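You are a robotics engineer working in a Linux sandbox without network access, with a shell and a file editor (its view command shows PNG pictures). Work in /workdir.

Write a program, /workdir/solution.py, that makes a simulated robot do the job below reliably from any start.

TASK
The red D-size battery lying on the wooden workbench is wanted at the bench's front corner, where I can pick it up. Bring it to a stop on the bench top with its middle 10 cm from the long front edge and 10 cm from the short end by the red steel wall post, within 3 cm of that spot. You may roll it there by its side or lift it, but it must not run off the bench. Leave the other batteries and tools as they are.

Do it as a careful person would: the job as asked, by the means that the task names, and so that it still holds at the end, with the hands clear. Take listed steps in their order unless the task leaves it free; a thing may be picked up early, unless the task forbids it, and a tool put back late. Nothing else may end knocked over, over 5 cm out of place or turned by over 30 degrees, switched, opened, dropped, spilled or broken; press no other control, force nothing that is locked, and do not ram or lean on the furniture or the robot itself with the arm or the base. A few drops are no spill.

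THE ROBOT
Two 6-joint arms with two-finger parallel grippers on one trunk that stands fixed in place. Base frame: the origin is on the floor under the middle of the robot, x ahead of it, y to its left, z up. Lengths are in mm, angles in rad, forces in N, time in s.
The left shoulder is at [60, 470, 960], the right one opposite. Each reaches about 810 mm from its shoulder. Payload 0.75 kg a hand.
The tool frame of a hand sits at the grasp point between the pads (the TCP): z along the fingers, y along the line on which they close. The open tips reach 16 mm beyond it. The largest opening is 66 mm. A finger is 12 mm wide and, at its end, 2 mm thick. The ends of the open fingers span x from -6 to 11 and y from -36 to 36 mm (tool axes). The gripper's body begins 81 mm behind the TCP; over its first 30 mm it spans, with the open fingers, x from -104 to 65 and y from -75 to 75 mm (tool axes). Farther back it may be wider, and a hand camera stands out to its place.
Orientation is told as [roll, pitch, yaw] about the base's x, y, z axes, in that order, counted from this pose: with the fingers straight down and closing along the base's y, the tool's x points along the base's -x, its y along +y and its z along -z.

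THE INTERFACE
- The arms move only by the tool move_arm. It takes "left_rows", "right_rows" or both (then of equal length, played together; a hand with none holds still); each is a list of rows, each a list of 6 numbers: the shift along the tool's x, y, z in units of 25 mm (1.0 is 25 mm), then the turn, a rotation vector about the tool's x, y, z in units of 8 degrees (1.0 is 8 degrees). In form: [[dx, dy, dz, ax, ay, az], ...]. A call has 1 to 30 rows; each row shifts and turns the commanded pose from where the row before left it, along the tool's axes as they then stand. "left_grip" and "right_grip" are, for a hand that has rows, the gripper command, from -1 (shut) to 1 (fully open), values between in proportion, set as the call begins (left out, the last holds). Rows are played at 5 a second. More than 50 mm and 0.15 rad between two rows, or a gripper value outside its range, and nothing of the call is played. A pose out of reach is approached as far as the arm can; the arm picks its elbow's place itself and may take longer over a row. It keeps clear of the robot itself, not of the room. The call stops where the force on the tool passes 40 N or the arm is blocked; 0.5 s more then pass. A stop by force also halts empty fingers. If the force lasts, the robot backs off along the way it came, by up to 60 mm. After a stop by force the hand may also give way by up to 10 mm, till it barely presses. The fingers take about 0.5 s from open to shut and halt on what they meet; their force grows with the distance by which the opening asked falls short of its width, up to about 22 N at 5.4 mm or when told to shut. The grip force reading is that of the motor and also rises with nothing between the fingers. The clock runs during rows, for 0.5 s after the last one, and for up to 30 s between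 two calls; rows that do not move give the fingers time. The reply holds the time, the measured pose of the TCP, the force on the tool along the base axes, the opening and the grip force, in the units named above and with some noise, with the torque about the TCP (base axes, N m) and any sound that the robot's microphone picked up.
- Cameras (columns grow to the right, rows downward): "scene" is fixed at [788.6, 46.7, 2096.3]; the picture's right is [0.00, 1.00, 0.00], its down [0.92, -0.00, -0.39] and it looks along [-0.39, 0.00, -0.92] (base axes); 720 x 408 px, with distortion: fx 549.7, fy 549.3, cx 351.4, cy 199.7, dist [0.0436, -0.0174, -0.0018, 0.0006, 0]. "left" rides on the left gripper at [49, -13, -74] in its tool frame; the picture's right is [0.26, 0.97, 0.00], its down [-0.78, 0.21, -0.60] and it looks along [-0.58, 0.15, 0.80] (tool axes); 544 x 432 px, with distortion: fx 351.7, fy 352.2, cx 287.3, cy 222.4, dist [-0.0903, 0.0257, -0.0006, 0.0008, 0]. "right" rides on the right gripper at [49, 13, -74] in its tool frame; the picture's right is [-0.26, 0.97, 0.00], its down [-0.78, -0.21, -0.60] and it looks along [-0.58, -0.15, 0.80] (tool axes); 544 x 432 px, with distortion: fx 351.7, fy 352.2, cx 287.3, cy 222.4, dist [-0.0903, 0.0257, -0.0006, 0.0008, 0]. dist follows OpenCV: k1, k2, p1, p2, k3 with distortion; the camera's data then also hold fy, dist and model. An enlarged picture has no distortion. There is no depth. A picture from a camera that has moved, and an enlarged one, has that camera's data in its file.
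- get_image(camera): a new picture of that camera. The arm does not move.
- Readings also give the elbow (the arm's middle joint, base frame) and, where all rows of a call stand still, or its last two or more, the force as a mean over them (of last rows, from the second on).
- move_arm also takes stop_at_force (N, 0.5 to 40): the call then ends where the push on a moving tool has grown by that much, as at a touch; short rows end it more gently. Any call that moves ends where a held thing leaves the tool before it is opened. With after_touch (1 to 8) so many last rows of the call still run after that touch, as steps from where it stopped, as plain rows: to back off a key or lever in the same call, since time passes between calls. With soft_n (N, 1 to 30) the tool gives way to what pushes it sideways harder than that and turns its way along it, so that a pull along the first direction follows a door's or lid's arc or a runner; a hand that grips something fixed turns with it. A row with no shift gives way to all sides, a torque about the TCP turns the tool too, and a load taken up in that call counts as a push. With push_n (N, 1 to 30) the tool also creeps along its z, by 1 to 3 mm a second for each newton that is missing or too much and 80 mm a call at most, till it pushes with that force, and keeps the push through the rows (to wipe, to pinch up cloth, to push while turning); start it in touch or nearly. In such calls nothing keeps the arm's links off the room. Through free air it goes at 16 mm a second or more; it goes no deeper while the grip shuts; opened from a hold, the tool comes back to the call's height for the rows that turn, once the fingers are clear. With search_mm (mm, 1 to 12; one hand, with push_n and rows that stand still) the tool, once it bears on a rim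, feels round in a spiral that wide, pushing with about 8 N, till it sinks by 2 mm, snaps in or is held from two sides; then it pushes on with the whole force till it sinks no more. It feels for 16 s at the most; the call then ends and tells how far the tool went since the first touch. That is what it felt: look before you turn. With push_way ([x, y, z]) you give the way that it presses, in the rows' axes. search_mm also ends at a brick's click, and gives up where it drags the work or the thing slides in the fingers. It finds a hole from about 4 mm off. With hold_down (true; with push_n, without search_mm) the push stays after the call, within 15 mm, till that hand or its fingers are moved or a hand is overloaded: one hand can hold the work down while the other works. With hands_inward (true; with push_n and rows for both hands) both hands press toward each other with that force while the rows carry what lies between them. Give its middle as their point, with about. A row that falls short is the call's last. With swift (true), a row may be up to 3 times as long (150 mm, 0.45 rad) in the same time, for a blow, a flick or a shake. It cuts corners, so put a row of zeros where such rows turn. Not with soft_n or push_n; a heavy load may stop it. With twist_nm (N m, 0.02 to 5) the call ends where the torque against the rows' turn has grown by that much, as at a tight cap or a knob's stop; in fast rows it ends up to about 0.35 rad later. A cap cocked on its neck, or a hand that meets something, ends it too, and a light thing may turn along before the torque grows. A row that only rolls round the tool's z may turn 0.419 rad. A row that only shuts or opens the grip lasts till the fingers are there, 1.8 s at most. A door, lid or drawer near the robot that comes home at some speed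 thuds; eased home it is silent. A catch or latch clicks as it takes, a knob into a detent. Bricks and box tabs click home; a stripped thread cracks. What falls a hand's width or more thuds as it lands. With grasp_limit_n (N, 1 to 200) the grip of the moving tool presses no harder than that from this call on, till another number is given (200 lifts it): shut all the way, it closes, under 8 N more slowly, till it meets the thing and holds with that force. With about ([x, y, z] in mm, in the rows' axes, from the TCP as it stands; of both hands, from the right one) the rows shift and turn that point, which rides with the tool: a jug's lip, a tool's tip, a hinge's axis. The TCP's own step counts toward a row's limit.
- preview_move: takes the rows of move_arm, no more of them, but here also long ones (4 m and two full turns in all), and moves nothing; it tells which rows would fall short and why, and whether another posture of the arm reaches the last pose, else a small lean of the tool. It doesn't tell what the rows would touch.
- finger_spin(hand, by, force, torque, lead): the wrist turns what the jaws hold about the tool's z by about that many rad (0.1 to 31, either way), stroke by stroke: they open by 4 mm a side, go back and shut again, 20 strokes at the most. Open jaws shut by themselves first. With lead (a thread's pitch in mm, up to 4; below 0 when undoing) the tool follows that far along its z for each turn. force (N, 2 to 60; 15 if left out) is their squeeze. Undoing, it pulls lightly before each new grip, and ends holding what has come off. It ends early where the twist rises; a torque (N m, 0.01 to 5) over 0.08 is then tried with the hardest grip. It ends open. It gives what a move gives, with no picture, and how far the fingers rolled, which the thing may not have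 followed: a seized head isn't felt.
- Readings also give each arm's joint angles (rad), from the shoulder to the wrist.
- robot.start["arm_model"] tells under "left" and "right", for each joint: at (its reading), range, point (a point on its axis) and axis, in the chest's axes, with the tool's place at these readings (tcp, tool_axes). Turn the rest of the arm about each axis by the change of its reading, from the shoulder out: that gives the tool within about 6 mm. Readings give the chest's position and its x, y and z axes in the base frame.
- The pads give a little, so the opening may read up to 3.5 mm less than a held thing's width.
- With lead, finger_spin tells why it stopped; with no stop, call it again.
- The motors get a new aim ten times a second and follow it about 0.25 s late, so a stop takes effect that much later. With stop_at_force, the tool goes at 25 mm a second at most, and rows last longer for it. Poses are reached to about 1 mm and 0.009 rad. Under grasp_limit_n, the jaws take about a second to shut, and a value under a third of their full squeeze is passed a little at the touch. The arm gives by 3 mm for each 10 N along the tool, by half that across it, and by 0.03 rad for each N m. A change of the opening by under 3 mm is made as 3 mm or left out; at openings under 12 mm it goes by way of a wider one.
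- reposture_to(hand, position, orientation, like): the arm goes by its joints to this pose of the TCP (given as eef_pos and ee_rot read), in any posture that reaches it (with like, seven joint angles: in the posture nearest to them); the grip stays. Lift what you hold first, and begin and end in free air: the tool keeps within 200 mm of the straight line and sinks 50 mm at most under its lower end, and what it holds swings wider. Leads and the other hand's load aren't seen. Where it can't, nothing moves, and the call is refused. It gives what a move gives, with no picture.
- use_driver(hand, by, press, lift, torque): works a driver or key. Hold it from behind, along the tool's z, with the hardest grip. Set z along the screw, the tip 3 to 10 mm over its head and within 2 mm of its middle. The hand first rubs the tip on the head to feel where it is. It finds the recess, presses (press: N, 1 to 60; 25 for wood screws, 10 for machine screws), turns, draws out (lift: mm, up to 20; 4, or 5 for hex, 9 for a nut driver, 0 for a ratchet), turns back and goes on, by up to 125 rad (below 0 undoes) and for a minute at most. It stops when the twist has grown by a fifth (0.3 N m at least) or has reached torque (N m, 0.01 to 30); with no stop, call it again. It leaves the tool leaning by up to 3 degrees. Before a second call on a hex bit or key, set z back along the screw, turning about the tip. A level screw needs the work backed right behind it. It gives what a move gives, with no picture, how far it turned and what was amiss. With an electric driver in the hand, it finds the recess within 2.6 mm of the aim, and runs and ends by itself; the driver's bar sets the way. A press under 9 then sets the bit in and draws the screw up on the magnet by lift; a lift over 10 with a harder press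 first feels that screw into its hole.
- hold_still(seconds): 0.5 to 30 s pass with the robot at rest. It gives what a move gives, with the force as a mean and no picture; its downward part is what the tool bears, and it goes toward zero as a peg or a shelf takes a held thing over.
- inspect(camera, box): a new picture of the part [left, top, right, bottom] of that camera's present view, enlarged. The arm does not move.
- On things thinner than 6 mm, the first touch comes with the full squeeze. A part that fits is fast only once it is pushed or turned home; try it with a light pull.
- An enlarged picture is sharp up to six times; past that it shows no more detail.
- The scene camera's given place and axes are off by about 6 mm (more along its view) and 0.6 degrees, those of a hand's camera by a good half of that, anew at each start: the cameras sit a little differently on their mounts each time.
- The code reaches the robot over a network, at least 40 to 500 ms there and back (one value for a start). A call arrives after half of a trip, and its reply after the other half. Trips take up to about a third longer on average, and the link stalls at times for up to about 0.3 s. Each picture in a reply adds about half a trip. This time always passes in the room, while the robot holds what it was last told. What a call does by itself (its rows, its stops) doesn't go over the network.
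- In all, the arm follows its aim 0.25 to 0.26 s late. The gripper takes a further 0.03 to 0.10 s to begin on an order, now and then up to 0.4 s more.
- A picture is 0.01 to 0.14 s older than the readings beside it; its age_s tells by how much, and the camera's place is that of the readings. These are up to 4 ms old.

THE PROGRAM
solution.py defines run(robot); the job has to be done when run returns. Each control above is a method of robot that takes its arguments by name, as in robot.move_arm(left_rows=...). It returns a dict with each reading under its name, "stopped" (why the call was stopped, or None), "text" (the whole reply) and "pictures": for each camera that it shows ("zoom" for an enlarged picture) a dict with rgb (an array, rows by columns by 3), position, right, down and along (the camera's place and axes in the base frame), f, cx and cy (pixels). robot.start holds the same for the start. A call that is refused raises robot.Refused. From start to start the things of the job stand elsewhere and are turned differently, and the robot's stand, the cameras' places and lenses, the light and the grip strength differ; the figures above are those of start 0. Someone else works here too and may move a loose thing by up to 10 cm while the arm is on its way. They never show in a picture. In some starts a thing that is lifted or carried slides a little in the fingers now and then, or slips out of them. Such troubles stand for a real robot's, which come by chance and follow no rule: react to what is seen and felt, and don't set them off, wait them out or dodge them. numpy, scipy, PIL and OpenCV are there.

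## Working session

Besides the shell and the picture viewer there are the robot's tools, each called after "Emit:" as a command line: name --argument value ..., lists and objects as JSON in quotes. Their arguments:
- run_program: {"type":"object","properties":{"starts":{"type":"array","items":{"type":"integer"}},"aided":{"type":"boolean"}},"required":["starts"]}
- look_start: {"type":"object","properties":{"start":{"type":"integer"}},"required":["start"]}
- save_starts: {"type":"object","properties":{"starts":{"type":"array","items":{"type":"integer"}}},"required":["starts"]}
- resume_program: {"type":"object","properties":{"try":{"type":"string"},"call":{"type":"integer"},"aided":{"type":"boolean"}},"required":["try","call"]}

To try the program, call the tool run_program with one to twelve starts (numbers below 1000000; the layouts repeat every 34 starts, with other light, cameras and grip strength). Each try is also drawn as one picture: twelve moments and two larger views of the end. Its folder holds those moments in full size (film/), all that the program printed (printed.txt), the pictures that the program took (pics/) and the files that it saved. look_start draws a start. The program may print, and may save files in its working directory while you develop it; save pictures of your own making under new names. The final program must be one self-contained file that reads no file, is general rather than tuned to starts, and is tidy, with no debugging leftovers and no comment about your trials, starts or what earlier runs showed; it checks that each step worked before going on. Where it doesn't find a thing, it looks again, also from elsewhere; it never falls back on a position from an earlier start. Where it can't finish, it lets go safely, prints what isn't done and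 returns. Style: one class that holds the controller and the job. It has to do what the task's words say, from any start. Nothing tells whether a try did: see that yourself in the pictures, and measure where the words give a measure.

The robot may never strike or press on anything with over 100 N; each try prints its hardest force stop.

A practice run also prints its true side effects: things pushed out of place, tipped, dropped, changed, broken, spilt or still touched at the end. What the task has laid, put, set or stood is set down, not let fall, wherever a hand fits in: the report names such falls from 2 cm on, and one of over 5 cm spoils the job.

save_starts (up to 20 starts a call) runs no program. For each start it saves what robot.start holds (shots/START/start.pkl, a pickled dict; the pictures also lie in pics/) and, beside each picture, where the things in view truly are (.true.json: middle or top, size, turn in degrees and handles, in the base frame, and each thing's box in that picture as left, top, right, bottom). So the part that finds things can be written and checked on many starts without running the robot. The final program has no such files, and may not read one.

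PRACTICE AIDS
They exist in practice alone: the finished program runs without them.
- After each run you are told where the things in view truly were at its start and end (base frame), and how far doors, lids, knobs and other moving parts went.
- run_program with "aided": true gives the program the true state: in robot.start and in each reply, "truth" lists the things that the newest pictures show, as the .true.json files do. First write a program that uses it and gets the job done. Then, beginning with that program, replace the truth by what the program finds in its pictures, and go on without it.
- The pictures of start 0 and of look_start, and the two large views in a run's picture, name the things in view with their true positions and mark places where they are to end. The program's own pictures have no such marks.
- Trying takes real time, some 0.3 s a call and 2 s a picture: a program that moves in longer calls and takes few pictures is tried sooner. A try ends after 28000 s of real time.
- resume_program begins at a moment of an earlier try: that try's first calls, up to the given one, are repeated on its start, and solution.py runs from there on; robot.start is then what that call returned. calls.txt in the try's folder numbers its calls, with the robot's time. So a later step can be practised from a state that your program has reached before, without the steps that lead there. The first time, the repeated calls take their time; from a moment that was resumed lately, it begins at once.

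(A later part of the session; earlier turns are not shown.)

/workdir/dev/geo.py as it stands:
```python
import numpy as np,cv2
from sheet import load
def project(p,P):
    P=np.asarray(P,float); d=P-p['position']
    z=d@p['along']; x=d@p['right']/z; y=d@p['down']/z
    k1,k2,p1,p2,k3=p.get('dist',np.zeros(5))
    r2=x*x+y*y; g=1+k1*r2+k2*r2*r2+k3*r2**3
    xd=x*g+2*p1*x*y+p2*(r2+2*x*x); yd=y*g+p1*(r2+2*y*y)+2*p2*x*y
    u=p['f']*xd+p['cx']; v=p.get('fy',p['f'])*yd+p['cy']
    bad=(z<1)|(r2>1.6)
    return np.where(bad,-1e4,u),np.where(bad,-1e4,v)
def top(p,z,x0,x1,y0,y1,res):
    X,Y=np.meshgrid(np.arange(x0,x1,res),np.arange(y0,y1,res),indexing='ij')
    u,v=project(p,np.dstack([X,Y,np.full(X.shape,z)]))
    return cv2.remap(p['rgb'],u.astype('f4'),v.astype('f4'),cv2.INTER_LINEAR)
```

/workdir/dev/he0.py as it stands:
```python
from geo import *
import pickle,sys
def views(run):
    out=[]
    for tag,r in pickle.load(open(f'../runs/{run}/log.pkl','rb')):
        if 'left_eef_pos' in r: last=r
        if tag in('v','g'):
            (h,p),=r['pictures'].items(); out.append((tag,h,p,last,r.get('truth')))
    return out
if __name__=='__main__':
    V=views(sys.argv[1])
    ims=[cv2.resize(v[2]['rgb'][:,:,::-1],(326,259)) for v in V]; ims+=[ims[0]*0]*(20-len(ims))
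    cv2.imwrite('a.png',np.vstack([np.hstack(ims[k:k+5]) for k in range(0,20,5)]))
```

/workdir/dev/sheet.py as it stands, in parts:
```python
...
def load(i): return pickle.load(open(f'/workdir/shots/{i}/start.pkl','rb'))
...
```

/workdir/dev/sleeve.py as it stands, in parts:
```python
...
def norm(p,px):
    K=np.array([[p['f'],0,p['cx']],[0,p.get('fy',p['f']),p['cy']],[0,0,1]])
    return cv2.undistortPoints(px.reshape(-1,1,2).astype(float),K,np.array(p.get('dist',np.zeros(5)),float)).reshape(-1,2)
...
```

View /workdir/dev/a.png

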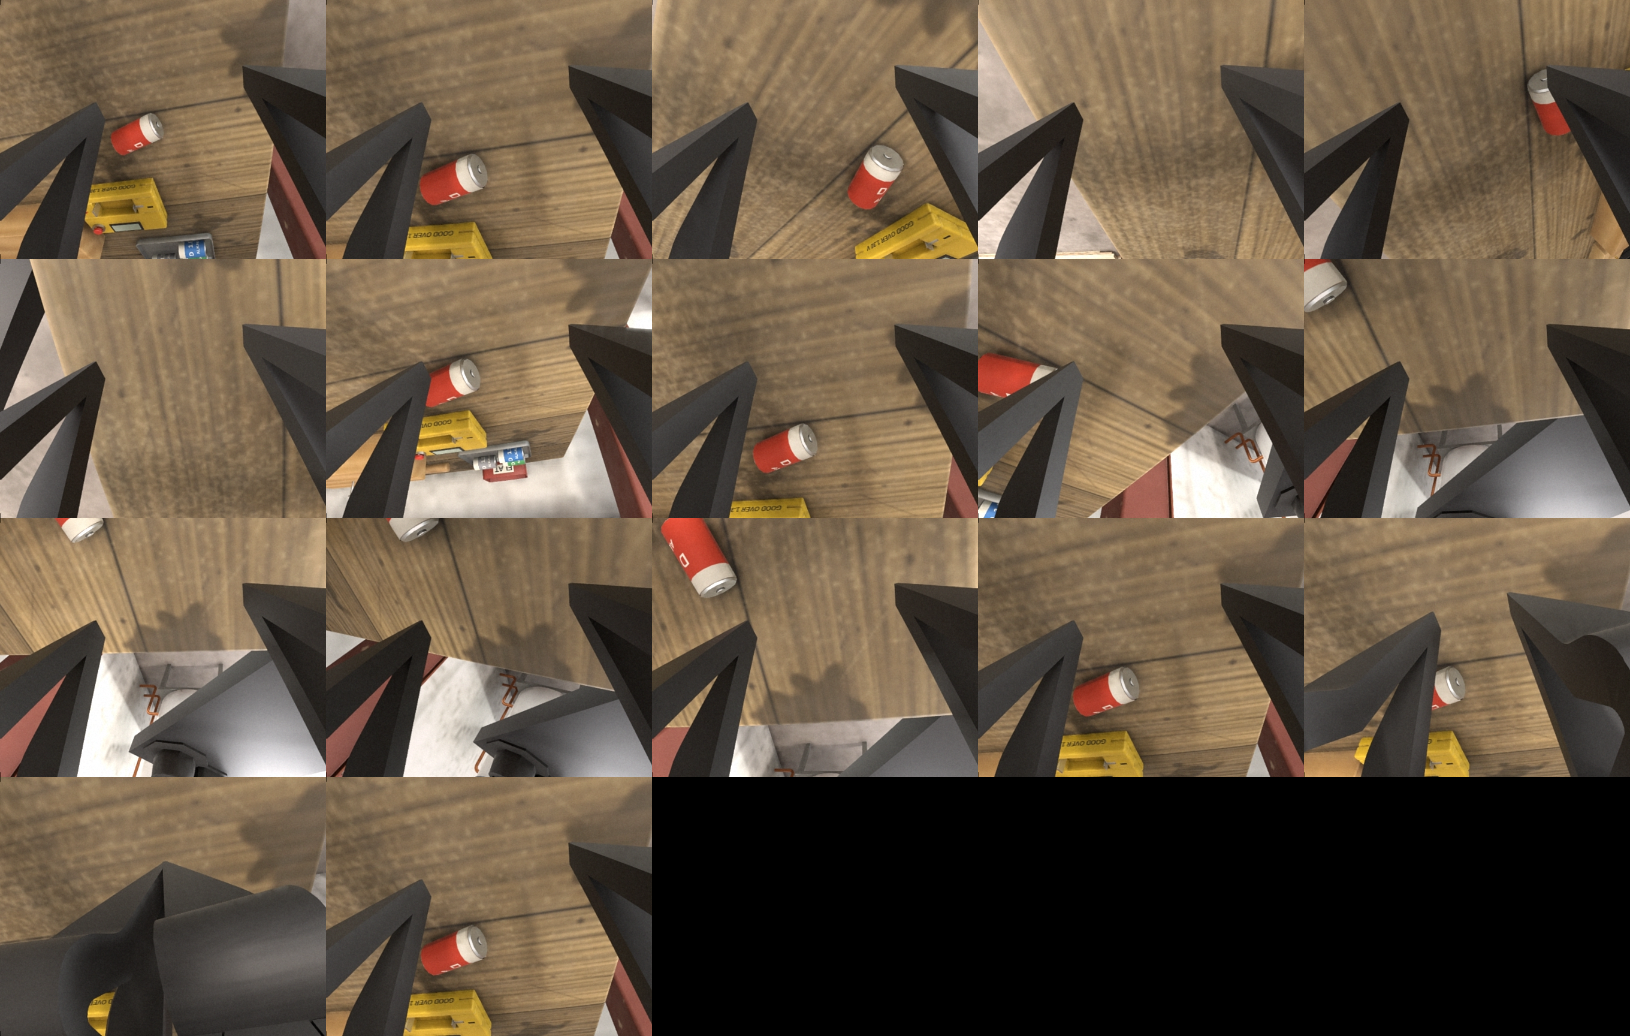

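```bash
cd /workdir/dev && cat > he1.py <<'E'
from he0 import *
from scipy.spatial.transform import Rotation as Rot
from scipy.optimize import least_squares
import time,itertools
def cam(p,x):
    A=np.array([p['right'],p['down'],p['along']]).T
    q=dict(p); q['position']=p['position']+A@x[:3]; B=A@Rot.from_rotvec(x[3:6]).as_matrix()
    q['right'],q['down'],q['along']=B.T; return q
def rays(p,px):
    K=np.array([[p['f'],0,p['cx']],[0,p.get('fy',p['f']),p['cy']],[0,0,1]])
    n=cv2.undistortPoints(px.reshape(-1,1,2).astype(float),K,np.array(p.get('dist',np.zeros(5)),float)).reshape(-1,2)
    return np.c_[n,np.ones(len(n))]
def hit(p,n,z):
    d=n@np.array([p['right'],p['down'],p['along']]); return (p['position']+d*((z-p['position'][2])/d[:,2])[:,None])[:,:2]
def tex(p,z,c,half=170,res=0.7):
    im=top(p,z,c[0]-half,c[0]+half,c[1]-half,c[1]+half,res).astype('f4')
    L=np.log(cv2.GaussianBlur(im,(0,0),2)+4); ch=1.5*L[...,1]-L[...,2]-0.5*L[...,0]; rg=L[...,0]-L[...,1]
    ok=(ch>0.07)&(ch<0.45)&(rg<0.4)&(im.sum(2)>120)
    g=np.log(im.sum(2)+12); t=cv2.GaussianBlur(g,(0,0),1)-cv2.GaussianBlur(g,(0,0),5)
    ok=cv2.erode(ok.astype('u1'),np.ones((11,11)))>0
    return np.clip(t,-.05,.05)*ok,ok
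def match(V,x,c,S,half=170,res=0.7,h=24):
    C=[cam(p,x) for p in V]; T=[tex(q,x[6],c) for q in C]; M=[]
    for i,j in itertools.combinations(range(len(V)),2):
        if j-i>3: continue
        n=T[0][0].shape[0]; A=[];B=[]
        for a in range(h+S,n-h-S-1,h):
            for b in range(h+S,n-h-S-1,h):
                if not(T[i][1][a-h:a+h+1,b-h:b+h+1].all() and T[j][1][a-h:a+h+1,b-h:b+h+1].all()): continue
                r=cv2.matchTemplate(T[j][0][a-h-S:a+h+S+1,b-h-S:b+h+S+1],T[i][0][a-h:a+h+1,b-h:b+h+1],cv2.TM_CCOEFF_NORMED)
                k,l=np.unravel_index(r.argmax(),r.shape)
                if r[k,l]<0.6 or min(k,l)==0 or max(k,l)==2*S: continue
                dk=(r[k-1,l]-r[k+1,l])/2/(r[k-1,l]+r[k+1,l]-2*r[k,l]); dl=(r[k,l-1]-r[k,l+1])/2/(r[k,l-1]+r[k,l+1]-2*r[k,l])
                A.append([a,b]); B.append([a+k-S+dk,b+l-S+dl])
        if A:
            f=lambda q,P:rays(q,np.array(project(q,np.c_[np.array(P)*res+c-half,np.full(len(P),x[6])])).T)
            M.append((i,j,f(C[i],A),f(C[j],B)))
    return M
def solve(V,M,x,fs):
    def res(x,split=False):
        C=[cam(p,x) for p in V]; r=[(hit(C[i],a,x[6])-hit(C[j],b,x[6])) for i,j,a,b in M]
        return r if split else np.concatenate(r).ravel()
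    s=least_squares(res,x,loss='cauchy',f_scale=fs,x_scale=[1,1,1,.01,.01,.01,1]); return s.x,res(s.x,True)
def calib(V,c,x=None,verbose=True):
    x=np.r_[np.zeros(6),930.] if x is None else x
    for S,fs in ((45,3),(15,1),(6,.5)):
        t=time.time(); M=match(V,x,c,S); x,r=solve(V,M,x,fs); e=np.linalg.norm(np.concatenate(r),axis=1)
        if verbose: print(S,len(e),'t',x[:3].round(1),'r',np.degrees(x[3:6]).round(2),'z',x[6].round(1),'med',np.median(e).round(2),'in',(e<1).mean().round(2),round(time.time()-t,1))
    return x,M,r
if __name__=='__main__':
  for run in sys.argv[1:]:
    W=[v for v in views(run) if v[0]=='v']; V=[v[2] for v in W]; h=W[0][1]; c=np.array(W[0][3][h+'_eef_pos'][:2])
    x,M,r=calib(V,c)
    print([(i,j,len(a),np.median(e,0).round(1).tolist()) for (i,j,a,b),e in zip(M,r) if j==i+1])
    pickle.dump(x,open(f'mount_{run}.pkl','wb'))
    ims=[]
    for v in W:
        p=cam(v[2],x); im=p['rgb'][:,:,::-1].copy()
        for t in [t for t in v[4] if t['name']=='d-size battery'][:1]:
            C=np.array(t['centre'],float); C[2]=946.4; yaw=np.radians(t['yaw'])
            a=np.array([np.cos(yaw),np.sin(yaw),0]); n=np.array([-a[1],a[0],0]); th=np.linspace(0,2*np.pi,40)[:,None]
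            for s in (-30.5,0,30.5):
                u,w=project(p,C+s*a+16.5*(np.cos(th)*n+np.sin(th)*[0,0,1])); 
                if u.min()>-5e3: cv2.polylines(im,[np.c_[u,w].astype('i4')],True,(0,255,0),1)
        ims.append(im)
    cv2.imwrite(f'he_{run}.png',np.vstack([np.hstack([ims[k] for k in ks]) for ks in ((0,1,2),(6,7,12))]))
E
python he1.py 007_start2 007_start30 007_start29
```

```text
45 703 t [ 3.9 11.3  2.6] r [ 1.46 -1.46  0.57] z 926.6 med 2.02 in 0.2 0.8
15 738 t [1.6 9.7 2.2] r [ 1.02 -0.87  0.94] z 925.7 med 2.06 in 0.24 1.0
6 695 t [1.1 8.8 1.6] r [ 0.77 -0.77  1.09] z 925.0 med 2.13 in 0.27 0.9
[(0, 1, 44, [0.1, 3.2]), (1, 2, 21, [-0.0, 0.3]), (2, 3, 18, [-0.4, -0.2]), (3, 4, 13, [0.6, -0.2]), (4, 5, 7, [-1.7, 2.9]), (5, 6, 9, [2.4, 0.1]), (6, 7, 31, [-0.5, 0.6]), (7, 8, 29, [-0.8, -0.7]), (8, 9, 19, [0.4, -0.5]), (9, 10, 29, [-0.9, -2.1]), (10, 11, 34, [1.0, 3.4]), (11, 12, 10, [2.2, 0.7]), (12, 13, 10, [-2.5, 0.0])]
45 1022 t [1.6 0.7 9.2] r [-0.24  0.22 -0.74] z 928.6 med 0.79 in 0.68 0.9
15 1002 t [1.4 0.5 9.5] r [-0.29  0.31 -0.83] z 928.7 med 0.8 in 0.67 1.0
6 999 t [1.1 0.3 9.6] r [-0.34  0.46 -0.9 ] z 928.6 med 0.81 in 0.65 0.9
[(0, 1, 55, [-0.2, -0.1]), (1, 2, 15, [0.0, 0.1]), (2, 3, 30, [0.0, 0.3]), (3, 4, 53, [0.4, -0.5]), (4, 5, 47, [-0.4, -0.5]), (5, 6, 14, [0.4, 0.7]), (6, 7, 35, [-0.2, -1.5]), (7, 8, 31, [-0.0, -0.2]), (8, 9, 15, [0.3, 0.3]), (9, 10, 22, [0.7, -0.0]), (10, 11, 43, [-2.0, 1.3]), (11, 12, 19, [0.8, 0.7]), (12, 13, 19, [0.1, -1.2])]
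45 460 t [ 3.8 -2.3  4.9] r [-0.4   1.13 -1.86] z 928.4 med 1.6 in 0.24 0.7
15 488 t [ 3.2 -1.9  4.9] r [-0.4   1.28 -1.81] z 930.0 med 1.62 in 0.26 0.8
6 451 t [ 2.6 -2.3  4.9] r [-0.52  1.4  -1.71] z 930.2 med 1.57 in 0.29 0.7
[(0, 1, 27, [-0.8, 2.2]), (1, 2, 18, [-0.1, 0.5]), (2, 3, 19, [0.3, 0.2]), (3, 4, 42, [1.0, 0.0]), (4, 5, 20, [-1.6, -0.6]), (5, 6, 7, [1.4, 1.2]), (6, 7, 15, [-0.2, -0.4]), (7, 8, 8, [1.5, -1.1]), (8, 9, 2, [0.9, -0.2]), (9, 10, 2, [2.4, -3.4]), (12, 13, 14, [-1.6, -3.1])]
```

View /workdir/dev/he_007_start2.png

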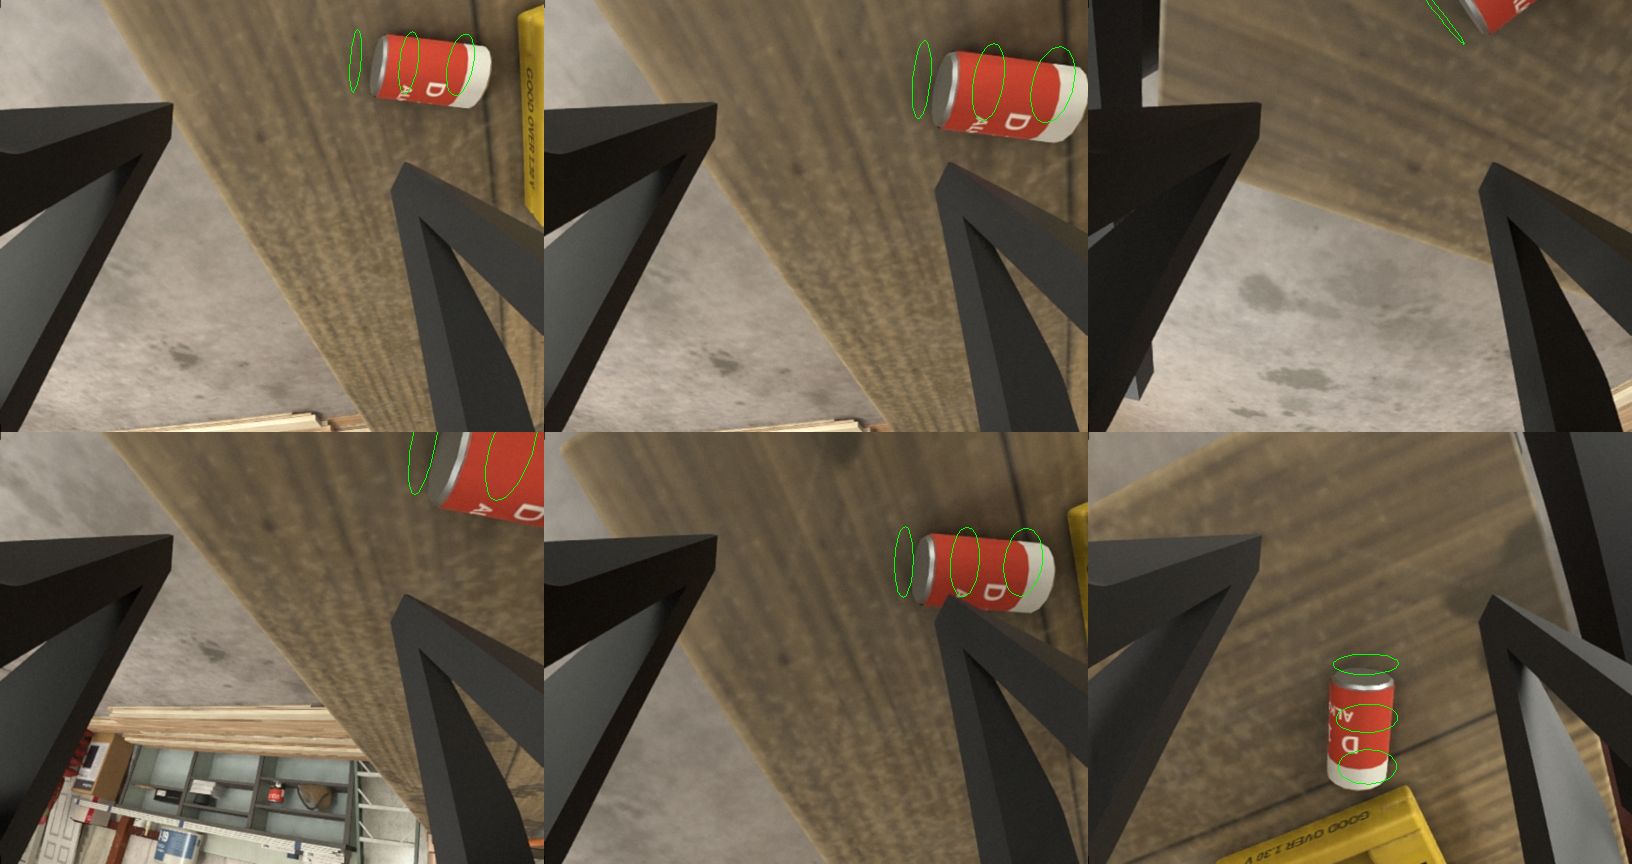

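```bash
cd /workdir/dev && python - <<'E'
from he0 import *
from scipy.spatial.transform import Rotation as Rot
np.set_printoptions(suppress=True,linewidth=200)
R0=np.diag([-1.,1,-1])
for run in ('007_start2','007_start30'):
  log=pickle.load(open(f'../runs/{run}/log.pkl','rb')); s=log[0][1]
  W=views(run); h=W[0][1]; m=s['arm_model'][h]
  if run=='007_start2': print(m)
  for v in W:
    r=v[3]; p=v[2]; R=Rot.from_euler('xyz',r[h+'_ee_rot']).as_matrix()@R0
    A=np.array([p['right'],p['down'],p['along']]).T
    print((R.T@(p['position']-r[h+'_eef_pos'])).round(1),(R.T@A[:,2]).round(3),(R.T@A[:,0]).round(3),r[h+'_joint angles'],r['chest position'],r[h+'_force'])
E
```

```text
{'at': [0.24819, -0.26721, 0.0, 1.76889, 0.0014, 1.64969, 0.24784], 'range': [[-3.05433, 3.05433], [-1.81514, 1.22173], [0.0, 0.0], [0.03491, 3.10669], [-3.05433, 3.05433], [-1.8326, 2.19911], [-3.05433, 3.05433]], 'point': [[60.0, 470.0, -48.1], [60.0, 470.0, 0.0], [60.0, 470.0, 0.0], [38.9, 475.4, 305.1], [232.3, 426.3, 318.9], [329.0, 401.8, 325.8], [328.0, 401.9, 221.1]], 'axis': [[0.0, 0.0, -1.0], [0.2457, 0.9693, 0.0], [0.0, 0.0, 0.0], [0.2457, 0.9693, 0.0], [-0.967, 0.2451, -0.0691], [0.2458, 0.9693, -0.0014], [0.0097, -0.001, 1.0]], 'slides': [False, False, False, False, False, False, False], 'tcp': [327.1, 402.0, 126.1], 'tool_axes': [[-1.0, -0.0003, 0.0089], [-0.0003, 1.0, 0.001], [-0.0089, 0.001, -1.0]]}
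[ 49.8 -13.  -73.5] [-0.576  0.152  0.803] [0.256 0.967 0.   ] [0.698, 0.204, 0.0, 1.237, -0.002, 1.696, 0.005] [0.1, -0.1, 960.2] [-13.1, 10.7, -9.1]
[ 49.9 -13.  -73.2] [-0.576  0.152  0.803] [0.256 0.967 0.   ] [0.702, 0.202, 0.0, 1.403, -0.002, 1.532, 0.005] [0.1, -0.1, 960.2] [4.6, -2.3, 6.9]
[ 49.9 -13.3 -73.2] [-0.577  0.152  0.802] [ 0.254  0.967 -0.   ] [0.702, 0.202, 0.0, 1.403, -0.002, 1.532, -0.778] [0.1, -0.1, 960.2] [2.0, -1.4, 4.5]
[ 50.  -13.2 -73.3] [-0.577  0.152  0.802] [0.256 0.967 0.   ] [0.702, 0.202, 0.0, 1.403, -0.002, 1.532, -1.569] [0.1, -0.1, 960.2] [-6.8, 5.3, -1.6]
[ 49.8 -13.  -73. ] [-0.577  0.153  0.802] [0.256 0.967 0.   ] [0.702, -0.042, 0.0, 1.806, -0.014, 0.967, -1.564] [0.1, -0.1, 960.2] [13.1, -10.4, 3.9]
[ 50.  -12.9 -73.4] [-0.578  0.152  0.802] [0.256 0.967 0.001] [0.864, 0.222, 0.0, 1.422, -0.349, 1.557, -1.391] [0.1, -0.1, 960.2] [-10.1, 13.6, -5.9]
[ 50.4 -12.8 -73.4] [-0.576  0.151  0.803] [0.255 0.967 0.   ] [0.705, -0.042, 0.0, 1.81, -0.009, 0.962, 0.0] [0.1, -0.1, 960.2] [11.6, -12.0, 4.0]
[ 49.9 -13.  -73.2] [-0.576  0.152  0.803] [0.255 0.967 0.   ] [0.703, 0.391, 0.0, 1.15, -0.005, 1.861, 0.002] [0.1, -0.1, 960.2] [-15.2, 12.5, -7.5]
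[ 49.7 -13.1 -73.4] [-0.577  0.152  0.802] [0.255 0.967 0.   ] [0.7, 0.239, 0.0, 1.393, -0.002, 1.541, 0.784] [0.1, -0.1, 960.2] [15.2, -12.3, 4.2]
[ 49.9 -13.4 -73.3] [-0.577  0.153  0.802] [ 0.255  0.967 -0.001] [0.703, 0.234, 0.0, 1.398, -0.005, 1.536, 1.567] [0.1, -0.1, 960.2] [5.9, -3.4, -1.9]
[ 50.1 -12.9 -73.2] [-0.577  0.152  0.803] [0.255 0.967 0.001] [0.705, 0.115, 0.0, 1.4, -0.007, 1.478, 1.576] [0.1, -0.1, 960.2] [14.8, -11.0, 7.1]
[ 49.9 -12.9 -73.2] [-0.576  0.153  0.803] [ 0.255  0.967 -0.001] [0.703, -0.042, 0.0, 1.805, -0.007, 0.967, 1.578] [0.1, -0.1, 960.2] [10.6, -10.5, 3.6]
[ 49.8 -13.1 -73.2] [-0.576  0.154  0.803] [ 0.256  0.967 -0.002] [0.543, 0.216, 0.0, 1.426, 0.337, 1.552, 1.4] [0.1, -0.1, 960.2] [-14.5, 7.3, -6.4]
[ 50.  -13.  -73.5] [-0.577  0.152  0.802] [ 0.255  0.967 -0.   ] [0.7, 0.241, 0.0, 1.395, -0.003, 1.539, 0.007] [0.1, -0.1, 960.2] [15.9, -12.4, 4.4]
[ 50.  -13.  -73.3] [-0.576  0.152  0.803] [ 0.255  0.967 -0.   ] [0.7, 0.237, 0.0, 1.396, -0.005, 1.538, 0.005] [0.1, -0.1, 960.2] [12.8, -10.0, 3.0]
[ 50.  -12.9 -73.3] [-0.576  0.153  0.803] [ 0.256  0.967 -0.   ] [0.702, 0.237, 0.0, 1.396, -0.007, 1.536, 0.003] [0.1, -0.1, 960.2] [15.4, -11.8, 4.8]
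[ 50.2 -13.1 -73.3] [-0.576  0.152  0.803] [0.256 0.967 0.   ] [0.702, 0.237, 0.0, 1.396, -0.007, 1.536, 0.003] [0.1, -0.1, 960.2] [8.5, -6.5, -0.5]
[ 49.1  12.6 -73.9] [-0.578 -0.151  0.802] [-0.255  0.967 -0.002] [0.86, 0.651, 0.0, 0.51, 0.0, 1.984, 0.023] [-0.2, -0.0, 960.1] [-18.3, -20.8, -13.5]
[ 49.4  12.8 -74.1] [-0.577 -0.152  0.802] [-0.256  0.967 -0.002] [0.857, 0.595, 0.0, 0.85, 0.0, 1.737, 0.021] [-0.2, -0.0, 960.1] [19.8, 23.1, 7.9]
[ 49.3  13.1 -74. ] [-0.575 -0.151  0.804] [-0.256  0.967 -0.002] [0.857, 0.585, 0.0, 0.864, 0.003, 1.726, 0.799] [-0.2, -0.0, 960.1] [14.1, 15.4, 2.2]
[ 49.1  12.9 -73.7] [-0.575 -0.152  0.804] [-0.256  0.967  0.   ] [0.857, 0.583, 0.0, 0.867, 0.003, 1.726, 1.58] [-0.2, -0.0, 960.1] [11.3, 12.1, 0.8]
[ 49.1  12.9 -73.9] [-0.575 -0.154  0.803] [-0.257  0.966  0.001] [0.855, 0.237, 0.0, 1.456, -0.005, 1.042, 1.588] [-0.2, -0.0, 960.1] [14.4, 14.9, 3.5]
[ 49.5  13.  -74. ] [-0.575 -0.152  0.804] [-0.256  0.967 -0.   ] [0.724, 0.55, 0.0, 0.904, 0.349, 1.721, 1.496] [-0.2, -0.0, 960.1] [-1.3, -0.7, 2.9]
[ 49.4  13.2 -74.3] [-0.578 -0.149  0.802] [-0.255  0.967 -0.004] [0.857, 0.241, 0.0, 1.454, -0.01, 1.044, 0.03] [-0.2, -0.0, 960.1] [13.3, 16.0, 3.4]
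[ 49.2  12.8 -73.9] [-0.578 -0.15   0.803] [-0.254  0.967 -0.002] [0.859, 0.838, 0.0, 0.351, 0.002, 2.15, 0.016] [-0.2, -0.0, 960.1] [-7.5, -8.5, -1.4]
[ 49.2  12.7 -74.2] [-0.578 -0.152  0.802] [-0.256  0.967 -0.001] [0.859, 0.524, 0.0, 0.967, -0.002, 1.634, -0.763] [-0.2, -0.0, 960.1] [17.5, 21.2, 6.9]
[ 49.2  12.5 -74.2] [-0.578 -0.153  0.801] [-0.254  0.967  0.001] [0.857, 0.518, 0.0, 0.976, -0.002, 1.628, -1.553] [-0.2, -0.0, 960.1] [10.2, 14.4, 2.9]
[ 49.2  12.8 -74. ] [-0.579 -0.154  0.801] [-0.257  0.966  0.   ] [0.857, 0.38, 0.0, 1.044, -0.003, 1.518, -1.553] [-0.2, -0.0, 960.1] [15.2, 18.6, 8.4]
[ 49.4  12.3 -73.9] [-0.578 -0.154  0.801] [-0.257  0.966  0.   ] [0.859, 0.204, 0.0, 1.522, -0.012, 0.955, -1.546] [-0.2, -0.0, 960.1] [14.1, 13.5, 2.7]
[ 49.1  12.8 -74.2] [-0.578 -0.153  0.802] [-0.255  0.967  0.001] [0.99, 0.503, 0.0, 0.986, -0.347, 1.646, -1.433] [-0.2, -0.0, 960.1] [-11.4, -19.2, -7.7]
[ 49.1  12.7 -74.2] [-0.577 -0.151  0.803] [-0.257  0.967 -0.002] [0.859, 0.517, 0.0, 0.981, -0.002, 1.623, 0.014] [-0.2, -0.0, 960.1] [17.2, 21.3, 5.8]
[ 49.2  12.6 -74.2] [-0.577 -0.151  0.802] [-0.257  0.967 -0.002] [0.859, 0.517, 0.0, 0.981, -0.002, 1.621, 0.014] [-0.2, -0.0, 960.1] [15.5, 18.7, 5.2]
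[ 49.1  12.6 -74.3] [-0.576 -0.151  0.803] [-0.257  0.967 -0.002] [0.859, 0.517, 0.0, 0.981, -0.002, 1.621, 0.014] [-0.2, -0.0, 960.1] [16.2, 19.1, 5.9]
[ 49.1  12.6 -74.2] [-0.576 -0.151  0.803] [-0.257  0.966 -0.002] [0.859, 0.517, 0.0, 0.981, -0.002, 1.621, 0.016] [-0.2, -0.0, 960.1] [4.5, 4.7, 3.7]
```

```bash
cd /workdir/dev && cat > he2.py <<'E'
from he1 import *
np.set_printoptions(suppress=True,linewidth=200)
R0=np.diag([-1.,1,-1])
J=[0,1,3,4,5,6]
def axes(m,q):
    T=np.eye(3); t=np.zeros(3); out=[]
    for j in J:
        a=T@m['axis'][j]; c=T@m['point'][j]+t; out.append((a,c+[0,0,960]))
        R=Rot.from_rotvec(a*(q[j]-m['at'][j])).as_matrix(); T=R@T; t=R@(t-c)+c
    return out,T@m['tcp']+t+[0,0,960]
def cam2(p,ax,dq,x):
    q=cam(p,x); pos=q['position']; A=np.array([q['right'],q['down'],q['along']])
    for (a,c),d in list(zip(ax,dq))[::-1]:
        R=Rot.from_rotvec(a*d).as_matrix(); pos=c+R@(pos-c); A=A@R.T
    q['position']=pos; q['right'],q['down'],q['along']=A; return q
for run in sys.argv[1:]:
    s=pickle.load(open(f'../runs/{run}/log.pkl','rb'))[0][1]
    W=[v for v in views(run) if v[0]=='v']; V=[v[2] for v in W]; h=W[0][1]; c=np.array(W[0][3][h+'_eef_pos'][:2]); m=s['arm_model'][h]
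    AX=[axes(m,v[3][h+'_joint angles']) for v in W]
    print('fk-reading',np.array([a[1]-v[3][h+'_eef_pos'] for a,v in zip(AX,W)]).round(1).tolist())
    x=pickle.load(open(f'mount_{run}.pkl','rb')); M=match(V,x,c,15)
    def res(y,split=False):
        C=[cam2(p,a[0],np.r_[0,y[6:10],0],y[:6]) for p,a in zip(V,AX)]; r=[(hit(C[i],a,930)-hit(C[j],b,930)) for i,j,a,b in M]
        return r if split else np.concatenate(r).ravel()
    y=least_squares(res,np.zeros(10),loss='cauchy',f_scale=1,x_scale=[1,1,1]+[.01]*7).x; r=res(y,True); e=np.linalg.norm(np.concatenate(r),axis=1)
    print(run,'t',y[:3].round(1),'r',np.degrees(y[3:6]).round(2),'dq',np.degrees(y[6:]).round(2),'med',np.median(e).round(2))
    print([(i,j,len(a),np.median(e,0).round(1).tolist()) for (i,j,a,b),e in zip(M,r) if j==i+1])
    # free pose per view
    def res2(z):
        C=[cam(cam2(p,a[0],np.r_[0,y[6:10],0],y[:6]),z[6*k:6*k+6]) for k,(p,a) in enumerate(zip(V,AX))]
        return np.r_[np.concatenate([(hit(C[i],a,930)-hit(C[j],b,930)) for i,j,a,b in M]).ravel(),z*np.tile([.1]*3+[20]*3,len(V))]
    z=least_squares(res2,np.zeros(6*len(V)),loss='cauchy',f_scale=.5,x_scale=np.tile([1,1,1,.01,.01,.01],len(V)))
    print('free med',np.median(np.abs(z.fun)).round(2))
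    for k,v in enumerate(W):
        q=cam(cam2(V[k],AX[k][0],np.r_[0,y[6:10],0],y[:6]),z.x[6*k:6*k+6]); q0=cam2(V[k],AX[k][0],np.r_[0,y[6:10],0],y[:6])
        A=lambda q:np.array([q['right'],q['down'],q['along']]).T
        print(k,(q['position']-q0['position']).round(1),np.degrees(Rot.from_matrix(A(q)@A(q0).T).as_rotvec()).round(2),v[3][h+'_force'],v[3][h+'_joint angles'])
E
python he2.py 007_start2 007_start30 007_start29
```

```text
fk-reading [[0.2, -0.1, 0.0], [-0.3, -0.3, 0.2], [-0.3, -0.3, 0.1], [-0.2, -0.3, 0.1], [0.3, -0.0, -0.2], [-0.2, -0.4, -0.2], [-0.3, 0.3, -0.0], [0.1, 0.0, 0.2], [0.2, -0.4, -0.1], [-0.1, -0.3, 0.3], [-0.3, -0.6, 0.3], [-0.1, -0.3, -0.1], [0.1, -0.3, 0.6], [-0.4, -0.1, -0.4]]
007_start2 t [-0.7  5.8  2.2] r [-0.08  0.68 -0.98] dq [-0.27 -0.01  2.79 -1.22] med 0.2
[(0, 1, 40, [0.1, -0.1]), (1, 2, 21, [0.2, 0.2]), (2, 3, 19, [-0.2, -0.3]), (3, 4, 16, [-0.1, 0.2]), (4, 5, 11, [0.0, 0.2]), (5, 6, 15, [-0.1, -0.1]), (6, 7, 31, [0.0, 0.1]), (7, 8, 31, [-0.0, 0.0]), (8, 9, 17, [-0.0, 0.0]), (9, 10, 29, [0.2, -0.0]), (10, 11, 36, [-0.1, -0.1]), (11, 12, 21, [0.2, -0.1]), (12, 13, 10, [-0.3, 0.2])]
free med 0.04
0 [-0.4 -0.5 -0.7] [ 0.07 -0.12 -0.01] [-13.1, 10.7, -9.1] [0.698, 0.204, 0.0, 1.237, -0.002, 1.696, 0.005]
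1 [-0.1 -0.2 -0.2] [-0.03 -0.05 -0.01] [4.6, -2.3, 6.9] [0.702, 0.202, 0.0, 1.403, -0.002, 1.532, 0.005]
2 [ 0.   0.2 -0.6] [-0.15 -0.04  0.02] [2.0, -1.4, 4.5] [0.702, 0.202, 0.0, 1.403, -0.002, 1.532, -0.778]
3 [ 0.5  0.1 -0.5] [-0.18  0.14 -0.09] [-6.8, 5.3, -1.6] [0.702, 0.202, 0.0, 1.403, -0.002, 1.532, -1.569]
4 [-0.3  1.  -1.1] [-0.47 -0.01  0.04] [13.1, -10.4, 3.9] [0.702, -0.042, 0.0, 1.806, -0.014, 0.967, -1.564]
5 [ 0.2 -0.1 -0.4] [-0.03  0.08 -0.1 ] [-10.1, 13.6, -5.9] [0.864, 0.222, 0.0, 1.422, -0.349, 1.557, -1.391]
6 [-0.2 -0.3 -0.4] [-0.1  -0.02  0.05] [11.6, -12.0, 4.0] [0.705, -0.042, 0.0, 1.81, -0.009, 0.962, 0.0]
7 [-0.4 -0.5 -0.5] [ 0.08 -0.1  -0.02] [-15.2, 12.5, -7.5] [0.703, 0.391, 0.0, 1.15, -0.005, 1.861, 0.002]
8 [-0.1 -0.2 -0.3] [ 0.01 -0.   -0.  ] [15.2, -12.3, 4.2] [0.7, 0.239, 0.0, 1.393, -0.002, 1.541, 0.784]
9 [0.4 0.3 0.1] [-0.14  0.14  0.  ] [5.9, -3.4, -1.9] [0.703, 0.234, 0.0, 1.398, -0.005, 1.536, 1.567]
10 [ 0.5 -0.4 -0.2] [ 0.07  0.11 -0.02] [14.8, -11.0, 7.1] [0.705, 0.115, 0.0, 1.4, -0.007, 1.478, 1.576]
11 [ 0.5 -0.1  0.1] [-0.02  0.18 -0.01] [10.6, -10.5, 3.6] [0.703, -0.042, 0.0, 1.805, -0.007, 0.967, 1.578]
12 [-0.5  0.7 -0.2] [-0.26 -0.17 -0.06] [-14.5, 7.3, -6.4] [0.543, 0.216, 0.0, 1.426, 0.337, 1.552, 1.4]
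13 [-0.3 -0.1 -0.5] [-0.02 -0.07  0.03] [15.9, -12.4, 4.4] [0.7, 0.241, 0.0, 1.395, -0.003, 1.539, 0.007]
fk-reading [[-0.1, 0.2, -0.4], [0.2, -0.5, -0.3], [0.2, 0.3, -0.3], [0.0, 0.3, -0.4], [0.5, -0.4, 0.0], [-0.4, 0.0, -0.0], [-0.1, 0.1, -0.3], [-0.4, 0.2, -0.8], [-0.5, 0.1, -0.6], [0.1, -0.2, -0.0], [0.3, -0.0, 0.5], [0.4, 0.1, 0.5], [0.1, 0.1, -0.3], [-0.4, 0.3, -0.3]]
007_start30 t [0.8 1.6 7.4] r [-0.12  0.42 -0.61] dq [-0.06  0.02 -0.57 -0.95] med 0.21
[(0, 1, 51, [0.2, -0.1]), (1, 2, 17, [0.1, -0.2]), (2, 3, 26, [-0.2, 0.1]), (3, 4, 48, [0.1, 0.0]), (4, 5, 48, [0.0, 0.0]), (5, 6, 16, [-0.1, -0.2]), (6, 7, 33, [-0.1, -0.0]), (7, 8, 32, [-0.0, -0.1]), (8, 9, 19, [0.1, 0.1]), (9, 10, 24, [0.1, 0.1]), (10, 11, 42, [-0.3, -0.2]), (11, 12, 17, [0.2, 0.2]), (12, 13, 18, [0.1, 0.0])]
free med 0.08
0 [ 0.2  0.3 -2. ] [0.   0.05 0.  ] [-18.3, -20.8, -13.5] [0.86, 0.651, 0.0, 0.51, 0.0, 1.984, 0.023]
1 [ 0.   0.3 -1.3] [-0.04 -0.02 -0.03] [19.8, 23.1, 7.9] [0.857, 0.595, 0.0, 0.85, 0.0, 1.737, 0.021]
2 [ 0.3 -0.1 -1.1] [-0.06  0.08  0.04] [14.1, 15.4, 2.2] [0.857, 0.585, 0.0, 0.864, 0.003, 1.726, 0.799]
3 [ 0.1 -0.4 -0.9] [0.03 0.13 0.01] [11.3, 12.1, 0.8] [0.857, 0.583, 0.0, 0.867, 0.003, 1.726, 1.58]
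4 [ 0.3 -0.2 -1.1] [0.02 0.08 0.01] [14.4, 14.9, 3.5] [0.855, 0.237, 0.0, 1.456, -0.005, 1.042, 1.588]
5 [ 0.1 -0.3 -1.4] [0.01 0.11 0.06] [-1.3, -0.7, 2.9] [0.724, 0.55, 0.0, 0.904, 0.349, 1.721, 1.496]
6 [ 0.3  0.  -1. ] [ 0.11  0.04 -0.03] [13.3, 16.0, 3.4] [0.857, 0.241, 0.0, 1.454, -0.01, 1.044, 0.03]
7 [ 0.1 -0.1 -1.4] [0.05 0.03 0.01] [-7.5, -8.5, -1.4] [0.859, 0.838, 0.0, 0.351, 0.002, 2.15, 0.016]
8 [-0.1  0.1 -1.2] [ 0.05  0.07 -0.03] [17.5, 21.2, 6.9] [0.859, 0.524, 0.0, 0.967, -0.002, 1.634, -0.763]
9 [-0.6 -0.1 -1.4] [ 0.16 -0.04 -0.07] [10.2, 14.4, 2.9] [0.857, 0.518, 0.0, 0.976, -0.002, 1.628, -1.553]
10 [ 0.1 -0.  -1.7] [0.13 0.06 0.04] [15.2, 18.6, 8.4] [0.857, 0.38, 0.0, 1.044, -0.003, 1.518, -1.553]
11 [-0.3  0.3 -1.4] [0.07 0.05 0.02] [14.1, 13.5, 2.7] [0.859, 0.204, 0.0, 1.522, -0.012, 0.955, -1.546]
12 [-0.7  0.4 -1.5] [-0.03 -0.12 -0.05] [-11.4, -19.2, -7.7] [0.99, 0.503, 0.0, 0.986, -0.347, 1.646, -1.433]
13 [ 0.3 -0.  -1.2] [0.12 0.07 0.04] [17.2, 21.3, 5.8] [0.859, 0.517, 0.0, 0.981, -0.002, 1.623, 0.014]
fk-reading [[-0.6, 0.5, -0.4], [-0.2, 0.4, 0.4], [-0.3, 0.2, 0.2], [-0.1, 0.1, 0.4], [0.1, -0.1, 0.0], [0.0, -0.1, -0.1], [-0.3, 0.1, -0.6], [-0.5, 0.7, -0.3], [0.0, 0.0, -0.0], [-0.1, -0.3, 0.2], [0.2, -0.0, 0.7], [0.1, -0.1, -0.2], [-0.2, -0.0, -0.1], [0.4, -0.3, -0.5]]
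007_start29 t [ 2.1  0.8 -3. ] r [-0.19  1.79 -2.11] dq [ 0.29  0.06 -3.3  -1.19] med 0.27
[(0, 1, 27, [-0.0, -0.0]), (1, 2, 18, [-0.0, 0.1]), (2, 3, 19, [0.1, 0.0]), (3, 4, 36, [-0.2, -0.0]), (4, 5, 36, [0.1, -0.0]), (5, 6, 10, [0.0, -0.1]), (6, 7, 13, [-0.4, -0.0]), (7, 8, 9, [-0.1, 0.3]), (8, 9, 2, [0.2, -0.0]), (9, 10, 1, [0.2, -0.2]), (12, 13, 13, [-0.5, 0.3])]
free med 0.1
0 [ 0.6 -0.7 -1.5] [0.29 0.22 0.07] [-13.0, -16.3, -10.0] [0.859, 0.623, 0.0, 0.559, 0.0, 1.955, 0.021]
1 [-0.   0.3 -1.5] [0.09 0.05 0.01] [20.2, 23.7, 8.1] [0.859, 0.572, 0.0, 0.878, -0.002, 1.717, 0.021]
2 [-0.1 -0.  -1.3] [0.1  0.03 0.03] [-0.9, -1.3, -6.4] [0.859, 0.572, 0.0, 0.878, -0.002, 1.721, 0.801]
3 [ 0.2 -0.  -1.4] [ 0.04  0.1  -0.1 ] [-1.2, -1.1, -7.1] [0.859, 0.572, 0.0, 0.878, -0.002, 1.721, 1.588]
4 [-0.1 -0.3 -1.6] [ 0.13  0.01 -0.01] [13.3, 14.9, 4.5] [0.857, 0.237, 0.0, 1.452, -0.009, 1.04, 1.588]
5 [ 0.4 -0.1 -0.7] [ 0.2   0.29 -0.14] [-20.2, -15.6, -9.7] [0.721, 0.546, 0.0, 0.908, 0.349, 1.714, 1.494]
6 [ 0.1 -0.  -1.8] [ 0.21 -0.1   0.09] [13.5, 15.2, 3.8] [0.857, 0.236, 0.0, 1.454, -0.01, 1.042, 0.028]
7 [-0.2 -0.2 -1.9] [ 0.18  0.05 -0.02] [-15.2, -17.4, -6.8] [0.859, 0.838, 0.0, 0.354, 0.002, 2.15, 0.024]
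8 [ 0.1  0.3 -0.5] [0.04 0.34 0.22] [18.1, 21.6, 7.1] [0.859, 0.525, 0.0, 0.962, -0.003, 1.635, -0.761]
9 [-0.1  0.6 -0.6] [-0.04  0.35  0.03] [1.8, 1.3, -4.6] [0.857, 0.515, 0.0, 0.976, -0.002, 1.627, -1.55]
10 [-0.7 -0.4  0.4] [0.03 0.08 0.18] [13.1, 14.4, 6.6] [0.855, 0.38, 0.0, 1.031, -0.003, 1.529, -1.552]
11 [0. 0. 0.] [ 0.  0. -0.] [13.2, 13.8, 3.5] [0.857, 0.197, 0.0, 1.525, -0.016, 0.953, -1.548]
12 [-0.1  0.3 -0.8] [-0.01  0.13 -0.25] [-13.0, -20.5, -9.3] [0.991, 0.504, 0.0, 0.981, -0.351, 1.653, -1.429]
13 [-0.1  0.3 -0.4] [ 0.05  0.23 -0.11] [18.3, 22.0, 6.5] [0.86, 0.517, 0.0, 0.974, -0.009, 1.627, 0.016]
```

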